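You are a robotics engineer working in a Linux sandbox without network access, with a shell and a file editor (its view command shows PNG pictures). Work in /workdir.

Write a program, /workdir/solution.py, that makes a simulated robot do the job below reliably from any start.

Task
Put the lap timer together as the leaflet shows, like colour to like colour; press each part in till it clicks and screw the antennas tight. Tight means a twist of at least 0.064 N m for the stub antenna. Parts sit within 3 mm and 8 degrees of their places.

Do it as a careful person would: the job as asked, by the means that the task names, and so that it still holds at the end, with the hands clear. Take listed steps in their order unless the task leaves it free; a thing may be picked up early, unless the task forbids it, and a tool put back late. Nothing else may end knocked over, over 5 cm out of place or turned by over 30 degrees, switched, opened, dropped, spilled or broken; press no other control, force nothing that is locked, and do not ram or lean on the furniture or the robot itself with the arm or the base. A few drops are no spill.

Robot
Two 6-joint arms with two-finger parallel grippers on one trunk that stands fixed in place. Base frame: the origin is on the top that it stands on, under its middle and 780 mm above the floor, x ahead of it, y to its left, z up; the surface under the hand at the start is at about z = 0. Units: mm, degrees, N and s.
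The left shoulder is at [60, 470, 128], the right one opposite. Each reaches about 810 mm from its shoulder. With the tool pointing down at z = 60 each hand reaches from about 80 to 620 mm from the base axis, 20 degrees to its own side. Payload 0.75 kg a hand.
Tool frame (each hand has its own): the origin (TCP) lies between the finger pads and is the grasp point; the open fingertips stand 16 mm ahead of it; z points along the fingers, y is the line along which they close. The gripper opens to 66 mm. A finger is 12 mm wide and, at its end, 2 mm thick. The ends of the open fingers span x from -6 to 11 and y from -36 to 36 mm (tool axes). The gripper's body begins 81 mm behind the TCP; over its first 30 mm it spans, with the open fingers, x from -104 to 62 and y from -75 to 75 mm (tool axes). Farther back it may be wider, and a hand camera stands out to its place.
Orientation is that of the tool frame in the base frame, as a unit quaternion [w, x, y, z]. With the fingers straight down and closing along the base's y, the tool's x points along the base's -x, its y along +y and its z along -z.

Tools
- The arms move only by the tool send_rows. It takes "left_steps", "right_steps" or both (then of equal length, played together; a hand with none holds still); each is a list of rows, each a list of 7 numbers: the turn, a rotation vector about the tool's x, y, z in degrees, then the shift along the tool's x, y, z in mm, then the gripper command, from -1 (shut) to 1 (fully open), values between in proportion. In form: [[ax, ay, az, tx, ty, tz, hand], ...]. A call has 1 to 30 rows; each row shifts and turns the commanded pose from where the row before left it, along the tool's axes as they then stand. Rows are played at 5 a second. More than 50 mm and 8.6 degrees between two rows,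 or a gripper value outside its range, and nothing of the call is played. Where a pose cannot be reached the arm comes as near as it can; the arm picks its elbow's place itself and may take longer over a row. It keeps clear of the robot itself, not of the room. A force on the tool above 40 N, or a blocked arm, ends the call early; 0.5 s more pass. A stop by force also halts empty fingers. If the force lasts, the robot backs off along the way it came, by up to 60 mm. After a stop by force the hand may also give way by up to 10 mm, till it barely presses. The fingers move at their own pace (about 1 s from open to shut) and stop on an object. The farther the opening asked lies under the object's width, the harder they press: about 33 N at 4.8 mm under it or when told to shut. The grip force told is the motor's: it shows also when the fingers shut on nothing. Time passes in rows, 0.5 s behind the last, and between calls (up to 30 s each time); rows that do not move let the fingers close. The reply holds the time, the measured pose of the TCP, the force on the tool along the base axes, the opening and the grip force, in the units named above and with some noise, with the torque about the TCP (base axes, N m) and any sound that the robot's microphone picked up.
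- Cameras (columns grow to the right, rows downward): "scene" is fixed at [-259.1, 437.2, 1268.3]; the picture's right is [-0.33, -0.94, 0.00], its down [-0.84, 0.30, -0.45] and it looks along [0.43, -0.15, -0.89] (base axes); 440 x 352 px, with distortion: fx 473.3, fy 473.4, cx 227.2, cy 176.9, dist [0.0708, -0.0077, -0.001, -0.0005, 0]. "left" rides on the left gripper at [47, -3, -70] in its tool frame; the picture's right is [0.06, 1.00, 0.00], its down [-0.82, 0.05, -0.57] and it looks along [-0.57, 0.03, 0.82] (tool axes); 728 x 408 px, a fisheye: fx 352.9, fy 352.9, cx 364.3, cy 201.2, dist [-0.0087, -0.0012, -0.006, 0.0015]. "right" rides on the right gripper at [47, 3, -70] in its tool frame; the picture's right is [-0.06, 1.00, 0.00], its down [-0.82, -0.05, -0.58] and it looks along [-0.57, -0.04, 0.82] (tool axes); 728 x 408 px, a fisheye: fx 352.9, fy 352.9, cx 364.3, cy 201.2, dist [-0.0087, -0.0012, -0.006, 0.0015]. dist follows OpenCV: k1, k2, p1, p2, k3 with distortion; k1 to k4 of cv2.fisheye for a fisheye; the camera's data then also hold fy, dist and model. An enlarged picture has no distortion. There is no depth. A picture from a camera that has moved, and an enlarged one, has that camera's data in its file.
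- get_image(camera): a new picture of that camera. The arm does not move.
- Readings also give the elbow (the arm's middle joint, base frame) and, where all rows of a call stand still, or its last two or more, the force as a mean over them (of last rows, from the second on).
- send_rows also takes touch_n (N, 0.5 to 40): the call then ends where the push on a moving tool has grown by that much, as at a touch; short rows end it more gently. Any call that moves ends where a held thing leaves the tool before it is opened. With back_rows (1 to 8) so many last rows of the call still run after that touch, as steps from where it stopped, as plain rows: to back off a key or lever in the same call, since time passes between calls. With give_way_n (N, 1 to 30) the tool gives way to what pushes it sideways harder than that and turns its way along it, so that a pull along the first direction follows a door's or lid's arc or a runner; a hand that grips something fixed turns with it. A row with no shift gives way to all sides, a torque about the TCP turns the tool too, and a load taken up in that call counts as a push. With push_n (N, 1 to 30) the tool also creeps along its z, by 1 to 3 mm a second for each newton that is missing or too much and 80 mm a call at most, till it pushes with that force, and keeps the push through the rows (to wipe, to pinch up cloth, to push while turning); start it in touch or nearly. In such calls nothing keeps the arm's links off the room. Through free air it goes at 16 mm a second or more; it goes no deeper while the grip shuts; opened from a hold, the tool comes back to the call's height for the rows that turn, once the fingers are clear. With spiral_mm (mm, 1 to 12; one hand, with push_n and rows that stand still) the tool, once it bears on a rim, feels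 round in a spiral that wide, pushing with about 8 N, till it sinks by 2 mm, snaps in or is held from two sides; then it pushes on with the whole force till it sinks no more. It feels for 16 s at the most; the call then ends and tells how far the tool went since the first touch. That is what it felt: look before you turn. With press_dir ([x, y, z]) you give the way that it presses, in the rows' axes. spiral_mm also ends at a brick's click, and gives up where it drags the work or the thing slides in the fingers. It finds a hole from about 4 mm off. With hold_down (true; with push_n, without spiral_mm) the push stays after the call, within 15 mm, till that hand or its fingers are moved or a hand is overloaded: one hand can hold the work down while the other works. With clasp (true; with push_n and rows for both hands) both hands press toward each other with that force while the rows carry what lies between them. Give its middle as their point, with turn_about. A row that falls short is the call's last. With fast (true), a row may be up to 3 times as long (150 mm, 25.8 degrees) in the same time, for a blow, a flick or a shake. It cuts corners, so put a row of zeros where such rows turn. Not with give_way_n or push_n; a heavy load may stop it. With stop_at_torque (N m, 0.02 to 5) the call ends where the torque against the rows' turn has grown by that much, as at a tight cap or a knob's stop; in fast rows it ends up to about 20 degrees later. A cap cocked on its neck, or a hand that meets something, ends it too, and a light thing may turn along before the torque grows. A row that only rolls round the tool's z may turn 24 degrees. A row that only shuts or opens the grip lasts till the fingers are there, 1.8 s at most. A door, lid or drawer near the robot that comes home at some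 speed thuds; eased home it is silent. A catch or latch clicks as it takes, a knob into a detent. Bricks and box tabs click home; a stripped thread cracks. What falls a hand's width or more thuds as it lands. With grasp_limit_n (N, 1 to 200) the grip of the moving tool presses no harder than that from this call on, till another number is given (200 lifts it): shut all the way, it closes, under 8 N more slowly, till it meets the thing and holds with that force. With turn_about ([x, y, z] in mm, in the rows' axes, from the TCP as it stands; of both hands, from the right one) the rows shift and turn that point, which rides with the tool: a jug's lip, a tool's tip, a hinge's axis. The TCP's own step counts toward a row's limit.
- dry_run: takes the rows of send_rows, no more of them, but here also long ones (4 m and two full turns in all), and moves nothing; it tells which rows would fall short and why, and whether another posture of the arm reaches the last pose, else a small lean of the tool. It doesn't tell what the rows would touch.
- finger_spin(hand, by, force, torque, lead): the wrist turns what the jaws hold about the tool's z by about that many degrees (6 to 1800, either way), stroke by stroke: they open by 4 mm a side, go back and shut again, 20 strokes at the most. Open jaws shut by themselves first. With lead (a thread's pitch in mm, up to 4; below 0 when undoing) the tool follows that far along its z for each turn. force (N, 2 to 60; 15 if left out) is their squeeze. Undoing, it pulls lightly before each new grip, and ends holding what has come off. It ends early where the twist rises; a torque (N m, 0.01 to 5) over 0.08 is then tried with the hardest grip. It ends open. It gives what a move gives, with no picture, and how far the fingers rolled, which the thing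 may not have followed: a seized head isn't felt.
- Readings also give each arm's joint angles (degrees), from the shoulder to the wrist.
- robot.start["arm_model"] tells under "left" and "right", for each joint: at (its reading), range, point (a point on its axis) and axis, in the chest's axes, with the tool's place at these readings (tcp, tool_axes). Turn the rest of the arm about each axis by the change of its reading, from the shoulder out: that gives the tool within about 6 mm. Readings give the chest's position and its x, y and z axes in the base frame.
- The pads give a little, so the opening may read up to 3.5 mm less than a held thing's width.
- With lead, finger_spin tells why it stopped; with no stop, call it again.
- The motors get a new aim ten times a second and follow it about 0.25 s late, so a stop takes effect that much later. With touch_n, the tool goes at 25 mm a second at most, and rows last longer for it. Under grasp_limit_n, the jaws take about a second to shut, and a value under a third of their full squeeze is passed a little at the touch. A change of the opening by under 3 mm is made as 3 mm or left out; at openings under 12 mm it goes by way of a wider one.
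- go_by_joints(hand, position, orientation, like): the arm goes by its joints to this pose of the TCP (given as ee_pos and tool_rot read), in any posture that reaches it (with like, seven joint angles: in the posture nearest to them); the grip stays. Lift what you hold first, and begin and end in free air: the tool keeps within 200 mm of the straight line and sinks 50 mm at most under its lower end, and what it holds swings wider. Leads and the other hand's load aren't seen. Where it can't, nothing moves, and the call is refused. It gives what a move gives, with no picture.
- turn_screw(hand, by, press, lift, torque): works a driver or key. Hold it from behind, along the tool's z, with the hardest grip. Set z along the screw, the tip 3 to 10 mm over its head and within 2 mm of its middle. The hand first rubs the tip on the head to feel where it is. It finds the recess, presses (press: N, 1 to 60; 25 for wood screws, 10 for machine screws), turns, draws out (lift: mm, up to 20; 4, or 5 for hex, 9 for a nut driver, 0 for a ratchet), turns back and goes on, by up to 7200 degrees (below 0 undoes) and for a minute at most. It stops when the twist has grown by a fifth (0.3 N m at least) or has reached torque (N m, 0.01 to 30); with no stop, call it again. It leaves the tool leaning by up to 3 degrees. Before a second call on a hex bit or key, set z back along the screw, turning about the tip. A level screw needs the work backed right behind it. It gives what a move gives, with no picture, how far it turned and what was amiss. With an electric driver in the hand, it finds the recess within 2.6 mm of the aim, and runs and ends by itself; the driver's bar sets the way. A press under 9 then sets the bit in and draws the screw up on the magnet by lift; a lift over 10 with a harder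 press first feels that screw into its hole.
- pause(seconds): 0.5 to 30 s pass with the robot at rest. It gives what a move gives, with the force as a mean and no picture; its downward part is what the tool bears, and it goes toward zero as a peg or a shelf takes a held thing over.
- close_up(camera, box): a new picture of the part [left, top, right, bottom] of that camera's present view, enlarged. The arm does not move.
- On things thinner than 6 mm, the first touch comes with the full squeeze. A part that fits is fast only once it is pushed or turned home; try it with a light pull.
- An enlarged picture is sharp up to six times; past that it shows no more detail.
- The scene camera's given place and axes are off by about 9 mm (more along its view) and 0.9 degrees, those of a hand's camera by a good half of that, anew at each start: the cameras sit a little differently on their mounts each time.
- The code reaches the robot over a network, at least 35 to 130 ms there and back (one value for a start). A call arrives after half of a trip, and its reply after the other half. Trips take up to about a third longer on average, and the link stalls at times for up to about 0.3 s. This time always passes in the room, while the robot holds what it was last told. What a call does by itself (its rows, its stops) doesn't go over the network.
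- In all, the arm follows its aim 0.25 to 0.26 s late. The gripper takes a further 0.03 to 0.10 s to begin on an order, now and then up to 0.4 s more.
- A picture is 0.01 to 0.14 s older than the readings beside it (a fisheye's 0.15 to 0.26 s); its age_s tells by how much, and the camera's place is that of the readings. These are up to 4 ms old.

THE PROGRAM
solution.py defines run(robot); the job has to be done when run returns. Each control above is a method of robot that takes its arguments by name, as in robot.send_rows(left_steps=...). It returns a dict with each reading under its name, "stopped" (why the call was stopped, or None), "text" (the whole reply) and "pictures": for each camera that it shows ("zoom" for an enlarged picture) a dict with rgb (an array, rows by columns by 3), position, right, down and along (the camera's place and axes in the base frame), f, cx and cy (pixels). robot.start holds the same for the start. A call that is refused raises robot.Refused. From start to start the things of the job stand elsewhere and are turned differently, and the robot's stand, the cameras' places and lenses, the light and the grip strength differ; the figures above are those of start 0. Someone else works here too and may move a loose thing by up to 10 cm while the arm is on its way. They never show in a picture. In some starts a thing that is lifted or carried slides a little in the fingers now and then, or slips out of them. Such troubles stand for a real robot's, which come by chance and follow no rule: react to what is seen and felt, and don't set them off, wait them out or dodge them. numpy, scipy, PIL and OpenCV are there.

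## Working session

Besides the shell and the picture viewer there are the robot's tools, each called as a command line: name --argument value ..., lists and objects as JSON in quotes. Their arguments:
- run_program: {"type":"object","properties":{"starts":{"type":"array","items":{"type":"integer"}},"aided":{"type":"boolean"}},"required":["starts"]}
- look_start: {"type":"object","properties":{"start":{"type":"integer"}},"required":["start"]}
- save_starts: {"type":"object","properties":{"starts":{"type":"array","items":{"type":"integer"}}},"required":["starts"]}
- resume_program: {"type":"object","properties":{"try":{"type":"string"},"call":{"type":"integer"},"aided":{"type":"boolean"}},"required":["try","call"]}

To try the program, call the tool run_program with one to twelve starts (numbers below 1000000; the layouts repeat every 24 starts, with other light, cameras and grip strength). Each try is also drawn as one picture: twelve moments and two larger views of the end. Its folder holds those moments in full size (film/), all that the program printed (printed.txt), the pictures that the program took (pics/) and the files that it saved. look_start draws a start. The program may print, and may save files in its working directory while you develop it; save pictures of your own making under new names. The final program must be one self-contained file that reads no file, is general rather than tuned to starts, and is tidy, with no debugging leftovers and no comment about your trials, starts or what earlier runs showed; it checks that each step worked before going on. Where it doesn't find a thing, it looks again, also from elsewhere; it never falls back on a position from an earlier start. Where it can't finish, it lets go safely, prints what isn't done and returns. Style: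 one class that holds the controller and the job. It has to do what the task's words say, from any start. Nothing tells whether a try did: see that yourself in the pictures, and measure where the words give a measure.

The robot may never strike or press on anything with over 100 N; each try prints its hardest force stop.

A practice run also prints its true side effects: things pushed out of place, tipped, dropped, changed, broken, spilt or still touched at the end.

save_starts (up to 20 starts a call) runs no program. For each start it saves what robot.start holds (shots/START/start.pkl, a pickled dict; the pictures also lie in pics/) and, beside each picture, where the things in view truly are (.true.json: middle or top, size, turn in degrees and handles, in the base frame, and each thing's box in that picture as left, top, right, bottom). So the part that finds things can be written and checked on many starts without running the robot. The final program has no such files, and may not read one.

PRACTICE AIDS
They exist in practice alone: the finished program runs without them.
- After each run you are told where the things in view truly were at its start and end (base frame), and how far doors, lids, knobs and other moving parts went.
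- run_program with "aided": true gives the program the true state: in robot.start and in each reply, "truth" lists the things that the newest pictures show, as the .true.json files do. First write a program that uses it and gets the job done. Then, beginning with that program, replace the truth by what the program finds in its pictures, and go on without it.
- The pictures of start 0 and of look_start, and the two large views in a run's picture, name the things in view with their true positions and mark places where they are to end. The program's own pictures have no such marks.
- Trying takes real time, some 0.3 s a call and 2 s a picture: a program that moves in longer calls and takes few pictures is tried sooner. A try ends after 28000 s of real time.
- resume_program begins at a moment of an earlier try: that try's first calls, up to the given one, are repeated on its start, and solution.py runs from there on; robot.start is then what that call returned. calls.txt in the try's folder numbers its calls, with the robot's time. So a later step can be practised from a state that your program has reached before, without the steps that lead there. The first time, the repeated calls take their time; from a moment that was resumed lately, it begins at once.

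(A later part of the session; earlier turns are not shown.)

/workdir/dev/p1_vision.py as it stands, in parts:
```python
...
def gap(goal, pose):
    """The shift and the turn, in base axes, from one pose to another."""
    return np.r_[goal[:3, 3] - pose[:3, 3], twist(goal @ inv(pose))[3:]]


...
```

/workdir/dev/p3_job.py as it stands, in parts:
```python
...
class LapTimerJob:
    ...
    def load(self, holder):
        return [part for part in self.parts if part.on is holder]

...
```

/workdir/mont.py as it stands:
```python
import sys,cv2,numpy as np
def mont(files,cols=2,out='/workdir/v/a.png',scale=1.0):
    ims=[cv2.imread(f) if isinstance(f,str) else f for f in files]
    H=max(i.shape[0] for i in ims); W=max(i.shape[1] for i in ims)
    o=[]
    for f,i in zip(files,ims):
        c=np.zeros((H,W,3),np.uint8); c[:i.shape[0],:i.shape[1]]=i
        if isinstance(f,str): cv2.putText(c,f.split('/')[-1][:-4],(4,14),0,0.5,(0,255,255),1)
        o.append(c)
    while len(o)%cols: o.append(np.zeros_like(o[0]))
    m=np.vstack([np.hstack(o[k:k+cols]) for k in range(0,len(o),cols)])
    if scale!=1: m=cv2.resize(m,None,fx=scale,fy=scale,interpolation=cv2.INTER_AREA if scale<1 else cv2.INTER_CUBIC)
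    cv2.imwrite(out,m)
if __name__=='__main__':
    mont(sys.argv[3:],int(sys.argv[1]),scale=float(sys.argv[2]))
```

View /workdir/v/a.png

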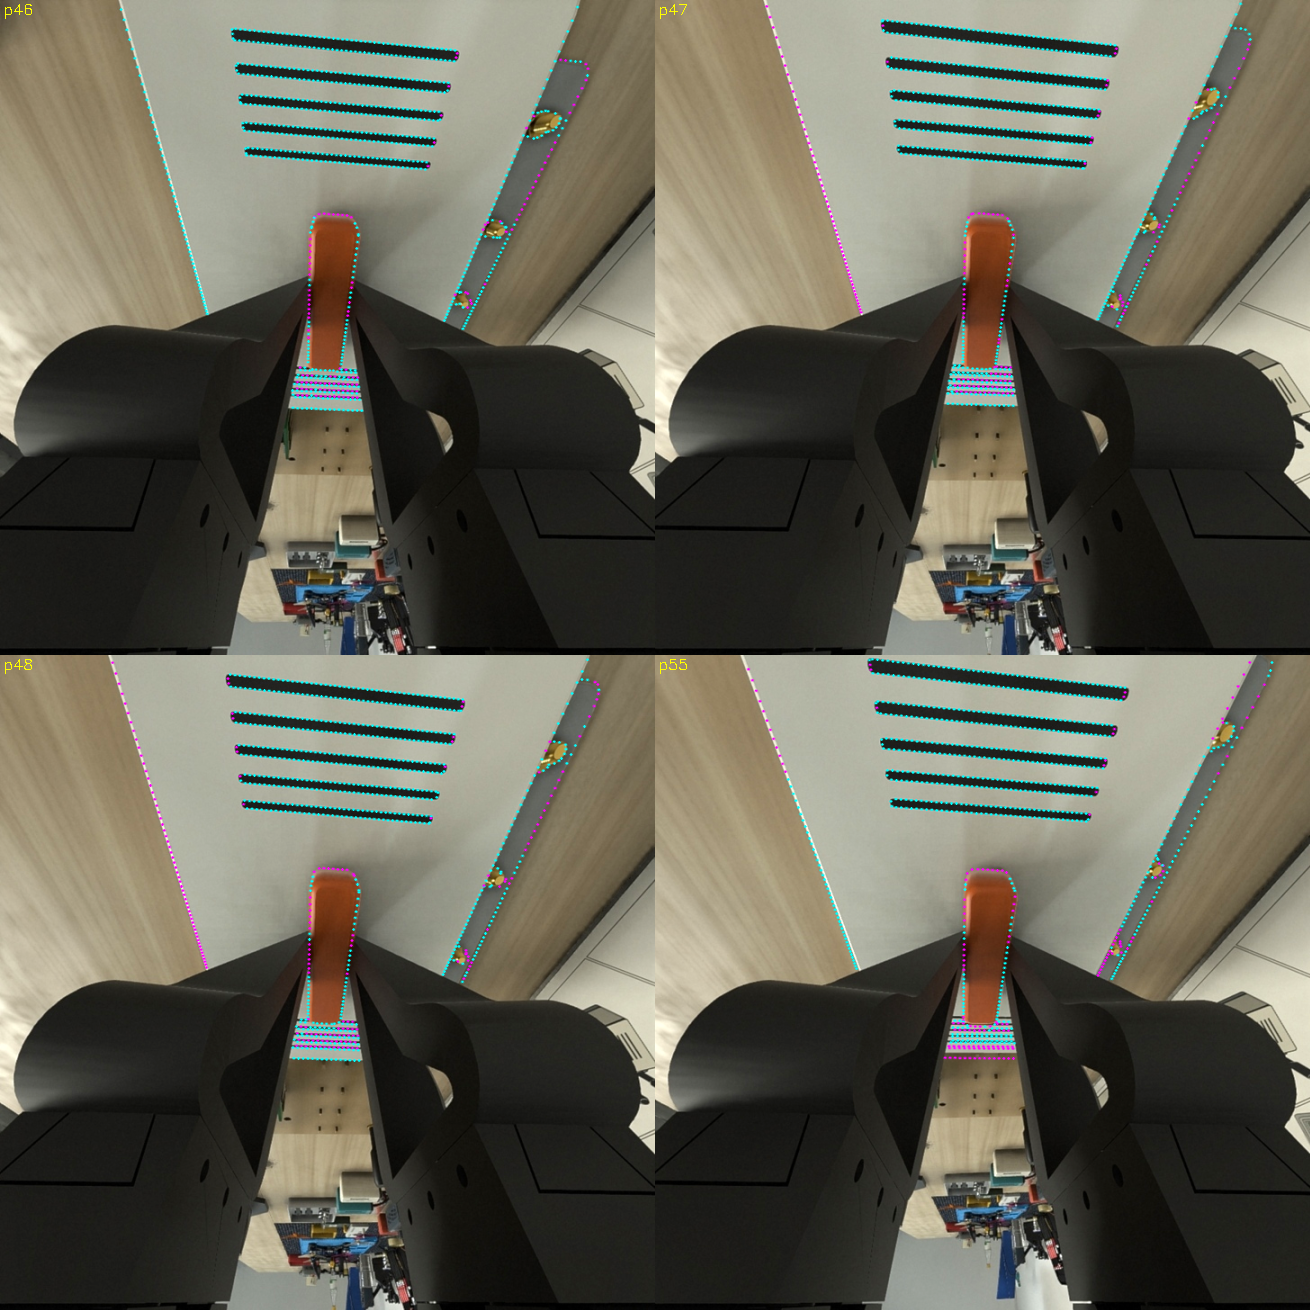

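```bash
cd /workdir/dev && cat > t41.py <<'E'
from off import *
def show(run,lo,hi):
    M=pickle.load(open('/workdir/runs/'+run+'/moves.pkl','rb'))
    for m in M:
        if lo<=m['call']<=hi and m['touch']: print(m['call'],'want',gap(m['goal'],m['r0']),'left',gap(m['goal'],m['r1']),'F',m['F'])
show('053_start110',159,212)
for r in ('053_start103','049_start62'):
    M=[m for m in pickle.load(open('/workdir/runs/'+r+'/moves.pkl','rb')) if m['held']=='hood' and m['touch']]; print(r); show(r,M[0]['call'],M[-1]['call'])
E
python3 t41.py
```

```text
160 want [ 0.1 -0.1 -6.9 -0.  -0.   0.1] left [-1.1  0.3 -2.2 -0.1  0.1  0.3] F [-0.2, 2.9, 6.1]
161 want [ 8.2  8.6 -2.2  0.1  0.1  0.3] left [ 4.9  5.9 -0.7  0.5 -0.5  1. ] F [-4.6, -1.2, 5.4]
162 want [ 7.3  7.2 -5.8 -1.5  2.5  0.8] left [ 3.2  5.8 -3.3  0.6  0.4  1.3] F [-6.8, 0.3, 16.0]
164 want [ 0.  0. -3. -0.  0. -0.] left [-0.2 -0.1 -2.9  0.4 -0.2 -0.1] F [-10.6, 4.1, 15.0]
168 want [ 0.1 -0.  -6.8  0.2  0.1 -0.1] left [-1.1  0.7 -1.4 -0.1  0.2  0. ] F [-0.2, 1.3, 7.8]
169 want [ 8.1  8.9 -1.4  0.1  0.1  0. ] left [ 5.   5.6 -0.2  0.4 -0.3  0.6] F [-3.3, -4.2, 10.3]
170 want [ 7.4  7.  -5.3 -1.6  2.6  0.4] left [ 2.7  6.9 -3.3  0.5  0.4  1.6] F [-9.1, 0.8, 13.1]
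178 want [-0.3 -1.3 -8.3 -0.   0.3  0.1] left [-1.9 -1.  -4.1 -0.2  0.2  0. ] F [-4.3, 10.0, 17.3]
179 want [ 7.4  7.3 -4.1 -0.1  0.2  0. ] left [ 3.4  6.1 -1.   0.4 -0.3  0.7] F [-3.7, 3.1, 8.3]
180 want [ 5.6  7.4 -6.1 -1.7  2.7  0.5] left [ 3.   6.  -4.5  0.6  0.4  1.1] F [-6.7, 4.7, 14.7]
201 want [-0.7  0.1 -7.9 -0.2  0.   0.1] left [-1.2  0.2 -3.8  0.5  0.4 -0. ] F [-0.4, 0.4, 6.2]
202 want [ 8.1  8.4 -3.8  0.7  0.4 -0. ] left [ 5.7  6.4 -3.   1.2 -0.1  0.7] F [-6.0, -1.0, 5.0]
203 want [ 8.   7.7 -8.1 -0.8  2.9  0.4] left [ 3.1  7.3 -5.4  0.8  0.6  1.3] F [-5.4, 1.8, 5.6]
209 want [-0.   0.1 -7.7 -0.1  0.1  0.5] left [-3.2  0.2 -2.6  0.3  0.4  0.5] F [0.4, 0.9, 10.8]
210 want [ 6.1  8.4 -2.6  0.4  0.4  0.5] left [ 3.6  6.1 -1.3  0.8 -0.2  0.8] F [-2.5, -4.5, 7.4]
211 want [ 5.8  7.4 -6.4 -1.2  2.8  0.6] left [ 2.8  5.9 -4.7  0.8  0.6  0.9] F [-9.6, 1.9, 16.1]
053_start103
161 want [-0.2  0.4 -8.   0.2 -0.1  0.2] left [-0.9  0.3 -0.1 -0.3  0.  -0.4] F [0.5, 0.1, 4.2]
162 want [ 8.9  7.9 -0.1 -0.3  0.  -0.4] left [ 3.8  2.8  0.4 -0.  -0.2  0.1] F [-4.1, 0.5, -0.5]
163 want [ 6.2  4.  -4.6 -1.9  2.8  0.1] left [ 1.7  2.7 -0.1 -0.2  0.2  0.1] F [-7.4, 2.9, 2.6]
049_start62
341 want [-0.   0.2 -7.5 -0.3  0.1  0. ] left [ 1.  -0.7  0.6  0.1 -0.2  0.2] F [-0.9, 0.6, 4.7]
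342 want [10.5  7.2  0.6  0.3 -0.3  0.2] left [ 2.5  2.9  1.   0.4 -0.7  0.5] F [-4.8, -0.2, -1.6]
343 want [ 4.9  4.2 -4.1 -1.6  2.3  0.3] left [ 0.7  1.9  0.6 -0.1 -0.3  0.2] F [-4.8, 3.0, 2.1]
```

```bash
cd /workdir/dev && ls && wc -l p1_vision.py p2_models.py p3_job.py && cat b.sh final.sh x2.py x4.py x7.py
```

```text
a0.txt
a1.txt
ana1.py
arm.py
axis.pkl
b.sh
base_cal.pkl
base_cal2.pkl
beep.pkl
beep2.pkl
brief.sh
cal.py
cal_base.py
cal_base2.py
cal_f3.py
cal_f4.py
cal_fing.py
cal_fing2.py
cal_misc.py
cal_rack.py
ctl0.py
dbg.py
dbg0.py
dry.py
dry2.py
dry3.py
e.py
e1.py
e2.py
e3.py
e4.py
e5.py
e6.py
e7.py
e8.py
ed.py
final.sh
job0.py
l.sh
lib.py
mine.py
mine2.py
models.py
off.py
old
ortho.py
p1_vision.py
p2_models.py
p3_job.py
p3_v1.py
pecks.py
rack_cal.pkl
show.py
t.py
t10.py
t11.py
t12.py
t13.py
t14.py
t15.py
t16.py
t17.py
t18.py
t19.py
t2.py
t20.py
t21.py
t3.py
t30.py
t31.py
t32.py
t33.py
t34.py
t35.py
t36.py
t37.py
t38.py
t39.py
t4.py
t40.py
t41.py
t5.py
t6.py
t7.py
t8.py
t9.py
vis.py
x1.py
x2.py
x3.py
x4.py
x5.py
x6.py
x7.py
x_head.py
  344 p1_vision.py
  196 p2_models.py
  938 p3_job.py
 1478 total
#!/bin/bash
cd /workdir/dev; cat p1_vision.py p2_models.py p3_job.py dbg.py $1 > ../solution.py; python3 -m py_compile ../solution.py && echo built
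#!/bin/bash
cd /workdir/dev; (cat p1_vision.py p2_models.py p3_job.py; printf '\n\ndef run(robot):\n    LapTimerJob(robot).run()\n') > ../solution.py; python3 -m py_compile ../solution.py && echo built final; wc -l ../solution.py
def run(robot):
    j=D(robot); j.go(j.run)
def run(robot):
    j=D(robot,RUN,CALL)
    def f():
        for k,p in SEEN.items(): j.put(j.parts[k],frame(p)); j.lose(j.parts[k])
        for part in j.parts[:UPTO]:
            for _ in range(8):
                if not part.done: j.attempt(j.install,part)
        j.attempt(j.withdraw)
    j.go(f)
def run(robot):
    j=D(robot)
    def f():
        j.park_right_arm(); j.survey()
        for part in j.parts[5:9]:
            for _ in range(6):
                if not part.done: j.attempt(j.install,part)
            if not part.done: print('GAVE UP',part.name); break
        j.attempt(j.withdraw)
    j.go(f)
```

```bash
cd /workdir/dev && cat p2_models.py
```

```text
# The hand and the things of the job

SLOTS = dict(red=57, yellow=19, green=-19, blue=-57)
RACK_SLOTS = dict(yellow=69, blue=23, red=-23, green=-69)
POSTS = ((66, 69), (22, 23), (-22, -23), (-66, -69))
HOLDERS = (39, -39)
AIMS = ((0, 0), (0, 0), (-0.7, 0), (0.7, 0), (0, 0.7), (0, -0.7), (1, 1), (-1, -1), (1, -1), (-1, 1))
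PITCHES = (0, 12, -12, 24, -24, 35, -35, 45, -45)


def finger_solids(width):
    """The two fingers, in the tool's frame; only their ends count in a fit."""
    tip = [(x, y, 16) for x in (8.9, -1.1) for y in (-0.1, 1.6)]
    middle = [(x, y, -20) for x in (16, -14.1) for y in (3.5, 17.8)]
    root = [(x, y, z) for x in (24, -26) for y in (7, 29) for z in (-52, -73)]
    return [(np.array([(x, side * (width / 2 + y), z) for x, y, z in points]), "black", weight)
            for side in (-1, 1) for points, weight in ((tip + middle, 1), (middle + root, 0))]


@lru_cache
def hand_points(width):
    """Points on the whole hand, in the tool's frame."""
    body = (block(-2, 0, 66, 152, -110, -73), block(51, 0, 22, 44, -92, -70), block(-75, 0, 80, 44, -143, -97))
    return skin(shape(finger_solids(width) + [(points, "black", 0) for points in body]))


def thing(name, solids, keys=(), rests=(((0, 0, 0), 360),), **details):
    """A thing with its pose on what carries it (on; None is the desk).

    keys are the colour, middle and area of patches to spot it by. rests are the turns in which it can lie, each with
    the span of headings that look different; it may rock by some degrees from them. A round thing has an axis.
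    berth is the extra room that the hand leaves to a thing whose place is only roughly known.
    A part is looked at from its stations and then goes in along its path, shifted by one of its aims; these count
    from the mouth of its seat, which lies by entry above the seat.
    """
    model = shape(solids)
    rests = [(lifted(frame(turn=turn), -apply(frame(turn=turn), model.points)[:, 2].min()), span) for turn, span in rests]
    usual = dict(name=name, model=model, keys=list(keys), rests=rests, rock=4, axis=None, berth=0, cradle=None,
                 pose=None, on=None, missing=True, last_seen=None, seen_close=None, tried=[], laid=0, done=False,
                 box=NEAR, stations=((0, 0, 30), (0, 0, 14), (0, 0, 7)), path=(frame((0, 0, 1.5)), frame((0, 0, -3.5))),
                 aims=AIMS, slop=2.5, feet=[(0, 0, 0)], threaded=False)
    return SimpleNamespace(**{**usual, **details})


def rested(part, pose):
    """The pose of a part; where it cannot rock, a tilt near that of one of its rests is taken to be just that."""
    tilt = angle(pose[:3, 2], UP)
    change = min((angle(rest[:3, 2], UP) - tilt for rest, _ in part.rests), key=abs)
    if part.rock > 1 or abs(change) > 8:
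        return pose
    middle = apply(pose, part.keys[0][1])
    return frame(middle, change * unit(np.cross(UP, pose[:3, 2]))) @ frame(-middle) @ pose


def grips(pinch, depth, opening, yaw=0, pitches=PITCHES, shifts=(0,), rolls=(0,), along=1.0, cost=0.0):
    """Ways to pinch a part at a point: the tool's pose in the part's frame before and after the fingers shut."""
    def tool(flip, pitch, shift, roll):
        offset = (-along, shift, -depth - 0.02 * abs(shift * roll))
        return frame(pinch, (0, 0, yaw + flip)) @ DOWN @ frame(turn=(roll, pitch, 0)) @ frame(offset)
    return [SimpleNamespace(open=tool(flip, pitch, shift, roll), shut=tool(flip, pitch, 0, 0),
                            opening=min(66, opening + 2 * abs(shift)),
                            cost=cost + 0.05 * pitch ** 2 + 0.05 * shift ** 2 + 0.3 * roll ** 2)
            for flip, pitch, shift, roll in product((0, 180), pitches, shifts, rolls)]


def lying_grips(height, depth, opening):
    """Grips with the very fingertips, for an upright part that has come to lie on the desk."""
    return grips((0, 0, height), depth, opening, pitches=(38, -38, 45, -45, 52, -52, 90, -90), along=3.9, cost=-60)


def timer_base():
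    """The base has its origin on the desk under its middle, and x towards the antenna posts."""
    solids = [(block(0.5, 0, 148.6, 172, 3, 10, 5, 0.85), "grey", 0.3),
              (block(59.4, 0, 30.8, 172, 10, 26.8, 5, 0.85), "grey", 0.5),
              (block(-17.3, 0, 104, 163, 10, 12.9), "board", 0),
              (block(-14.6, 27, 10.1, 58.6, 12.9, 20.35, 0.4, 0.4), "white", 1),
              (block(-14.6, 19, 3.45, 36.5, 20.33, 20.37), "hole", 1),
              (block(-14.6, 47, 3.45, 12.5, 20.33, 20.37), "hole", 1),
              (lathe(-13.6, -51, [(10, 12.9), (10, 19.25)]), "white", 1),
              (lathe(-13.6, -51, [(4.35, 19.23), (4.35, 19.27)]), "hole", 1)]
    solids += [(block(x, 0, 3, 166, 10, 16.5), "grey", 0) for x in (-69.8, 35.2)]
    solids += [(block(-17.3, y, 108, 3, 10, 16.5), "grey", 0) for y in (-81.5, 81.5)]
    for colour, y in SLOTS.items():
        solids += [(block(18.4, y, 10.1, 24.5, 12.9, 20.35, 0.4, 0.4), colour, 1),
                   (block(18.4, y, 3.48, 18.5, 20.33, 20.37), "hole", 1)]
    for y, _ in POSTS:
        solids += [(lathe(62.45, y, [(4.7, 26.8), (4.7, 28.45)], 12), "gold", 0.5),
                   (lathe(62.45, y, [(3, 28.45), (3, 35), (2, 36)], 12), "gold", 1)]
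    for y in HOLDERS:
        solids += [(block(-51.5, y, 24.8, 71.8, 12.9, 14.55), "black", 0),
                   (block(-51.5, y - 34.5, 24.8, 2.8, 14.55, 28.65, 0.4, 0.4), "red", 1),
                   (block(-51.5, y + 34.5, 24.8, 2.8, 14.55, 28.65), "black", 0)]
        solids += [(block(-51.5, y + at, a, b, 14.55, 14.6), "white", 1)
                   for at, a, b in ((-13.85, 1.8, 8.5), (-13.85, 8.5, 1.8), (14.05, 1.8, 10))]
    base = thing("base", solids, [("blue", (18.4, SLOTS["blue"], 19), 300)])
    base.rests = [(frame(), 360)]
    return base


def parts_rack():
    holes = [lathe(79.5, y, [(6.9, 13.98), (6.9, 14.02)]) for _, y in POSTS] + [block(-32, 42, 4, 54, 13.98, 14.02)]
    holes += [block(-79, y, 4, 19.3, 13.98, 14.02) for y in RACK_SLOTS.values()]
    return thing("rack", [(block(0, 0, 199.7, 189.8, 0, 14, 6, 0.8), "rack", 0.2)] + [(hole, "hole", 0.6) for hole in holes])


def leaflet():
    """The standing leaflet has its origin under the middle of its front foot."""
    wedge = np.array([(x, y, z) for x, z in ((0, 0), (134, 265), (193, 0)) for y in (-210, 210)])
    return thing("leaflet", [(wedge, "white", 0)], berth=12)


def wall():
    return thing("wall", [(block(100, 0, 200, 2400, 0, 900), "white", 0)], berth=7)


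def robot_body(x, y):
    """The trunk, and the plate and the column under the shoulder at x, y."""
    plate = apply(frame((x, y, 0), (0, 0, 22.5)), lathe(0, 0, [(111, 0), (111, 10)], 8))
    solids = plate, lathe(x, y, [(70, 0), (70, 160)], 8), lathe(0, 0, [(70, 0), (70, 600)], 8)
    return thing("robot", [(points, "black", 0) for points in solids], pose=frame())


def keep_out(x, y):
    """The space round the shoulder at x, y that the arm refuses to enter."""
    return thing("keep-out", [(lathe(x, y, [(117, 0), (117, 83)], 20), "black", 0)], pose=frame())


def card(colour):
    """A receiver card; like the other upright parts, it has its origin at the end that goes in."""
    solids = [(np.vstack([block(0, 0, 8.7, 25.8, 31, 39, 1, 1), block(0, 0, 6.7, 23.8, 30, 31)]), colour, 0.35),
              (block(0, 0, 2.8, 25.7, 9, 30), colour, 1), (block(0, 0, 9, 19.6, 12.2, 29.4, 0.3, 0.3), "silver", 1),
              (block(0, 0, 2.8, 18, 0, 9), colour, 0.5)]
    ways = grips((0, 0, 35), 8, 42) + lying_grips(34, 15, 38)
    return thing(f"{colour} card", solids, [(colour, (0, 0, 35), 300)], [((0, 90, 0), 360), ((90, 0, 0), 360)],
                 turns=[spin(0), spin(180)], grips=ways, size=26,
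                 seat=frame((18.4, SLOTS[colour], 11.35)), entry=9, push=18, cradle=frame((-79, RACK_SLOTS[colour], 5)))


def processor():
    solids = [(block(0, 0, 2.8, 57.7, 9, 37.7), "pcb", 1), (block(-2.9, 11, 5.75, 25.9, 12, 34.5), "black", 0.25),
              (block(-2, -16.1, 4, 15.5, 22, 34), "silver", 0.5),
              (block(0, -8, 2.8, 36, 0, 9), "gold", 0), (block(0, 20, 2.8, 12, 0, 9), "gold", 0)]
    ways = grips((0, 0, 32), 9, 66) + lying_grips(30, 18, 66)
    return thing("processor", solids, [("pcb", (0, 0, 24), 1000)], [((0, 90, 0), 360), ((127.3, 0, 127.3), 360)],
                 turns=[spin(0)], grips=ways, size=58,
                 seat=frame((-14.6, 27, 11.35)), entry=9, push=20, cradle=frame((-32, 42, 5)))


def beeper():
    """The beeper may stand on either end, lean or lie. It hardly shows against the board, so it is first held beside it."""
    solids = [(lathe(0, 0, [(11, 9), (11, 21), (10.2, 22)]), "black", 1),
              (lathe(0, 0, [(3.2, 0), (4, 1), (4, 9)]), "black", 0.6), (lathe(0, 0, [(1.4, 21.98), (1.4, 22.02)], 12), "vent", 2.5)]
    ways = grips((0, 0, 16), 10, 42, pitches=range(-108, 109, 12))
    ways += grips((0, 0, 16), 12, 31, pitches=range(-108, 109, 12), cost=25)
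    ways += grips((0, 0, 14), 14, 36, pitches=(134, -134, 141, -141), along=3.9)
    rests = [((0, 0, 0), 1), ((0, 51, 0), 360), ((0, 90, 0), 360), ((0, 180, 0), 1)]
    return thing("beeper", solids, [("black", (0, 0, 15), 520)], rests,
                 axis=2, rock=1, stations=((0, -80, 40), (0, 0, 30), (0, 0, 14), (0, 0, 7)),
                 turns=[spin(a) for a in range(0, 360, 15)], grips=ways, size=22,
                 seat=frame((-13.6, -51, 10.25)), entry=9, push=20)


def cell(y):
    """A cell has its origin in its middle, and its red end towards -y. It is slid in aslant, against the black plate."""
    solids = moved([(lathe(0, 0, [(9, -22.3), (9, 31.8), (8.3, 32.5)]), "purple", 1),
                    (lathe(0, 0, [(8.2, -32.5), (9.1, -31.6), (9.1, -22.3)]), "red", 1)], frame(turn=(-90, 0, 0)))
    path = [frame((0, along, height), (tilt, 0, 0)) for along, height, tilt in ((-2, 5, -8), (-2, -0.5, -8), (4, -0.5, -8), (4, -6, 0))]
    ways = [way for at in (0, 13, -13, 25, -25) for depth, opening, cost in ((11, 40, 0), (13, 27, 25))
            for way in grips((0, at, 0), depth, opening, 90, cost=cost + 100 * abs(at))]
    return thing("cell", solids, [("purple", (0, 4.5, 0), 1000)], axis=1, path=path, feet=[(0, -32, 0), (0, 32, 0)],
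                 turns=[frame(turn=(0, a, 0)) for a in range(-40, 41, 8)], grips=ways, size=18,
                 seat=frame((-51.5, y, 23.55)), entry=14, push=26)


def hood():
    """The hood hides the base from the camera, so it is first held to one side. It goes on corner first."""
    solids = [(block(0, 0, 114, 172, 0, 46.5, 4.2, 1.8), "cream", 1), (block(0, 0, 15, 63.4, 46.5, 64, 2.8, 1.8), "orange", 1)]
    solids += [(block(0, side * y, 58.5, 1.9, 46.48, 46.52), "hole", 1) for side in (-1, 1) for y in range(48, 73, 6)]
    ways = grips((0, 0, 57), 9, 40, 90, (0, 10, -10), (0, 10, -10, 19, -19), (0, 7, -7))
    path = [frame(spot, (2, -3, 0)) for spot in ((-6, -4.5, 8), (-6, -4.5, 0.7), (3.5, 3.5, 0.7))] + [frame((2.5, 2.5, -4.5))]
    return thing("hood", solids, [("orange", (0, 0, 60), 1300)], [((0, 0, 0), 180)], box=WIDE,
                 stations=((-85, -30, 56), (-5, 0, 52), (-5, 0, 8), (-8, 0, 8)), path=path, aims=((0, 0), (0, 2.5), (0, -2.5)), slop=7,
                 turns=[spin(0), spin(180)], grips=ways, size=16, seat=frame((-17.3, 0, 10.5)), entry=6, push=28)


def antenna(y, rack_y):
    solids = [(lathe(0, 0, [(4.95, 34), (8.05, 38.5), (8.05, 65.8), (6.07, 70)]), "black", 1),
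              (lathe(0, 0, [(5.25, 11.3), (4.95, 34)]), "black", 1), (lathe(0, 0, [(6.4, 0), (6.4, 10.8)]), "brass", 1),
              (lathe(0, 0, [(6.4, 10.8), (6.1, 11.3)]), "gold", 0.5)]
    keys = [("black", (0, 0, 46), 700), ("gold", (0, 0, 5.5), 110)]
    ways = grips((0, 0, 60), 8, 34, along=0) + lying_grips(54, 12, 30)
    return thing("antenna", solids, keys, [((0, 88, 0), 360), ((0, 0, 0), 1)], axis=2,
                 turns=[spin(a) for a in range(0, 360, 15)], grips=ways, size=16,
                 seat=frame((62.45, y, 28.2)), entry=7.8, push=4, threaded=True, cradle=frame((79.5, rack_y, 4.5)))
```

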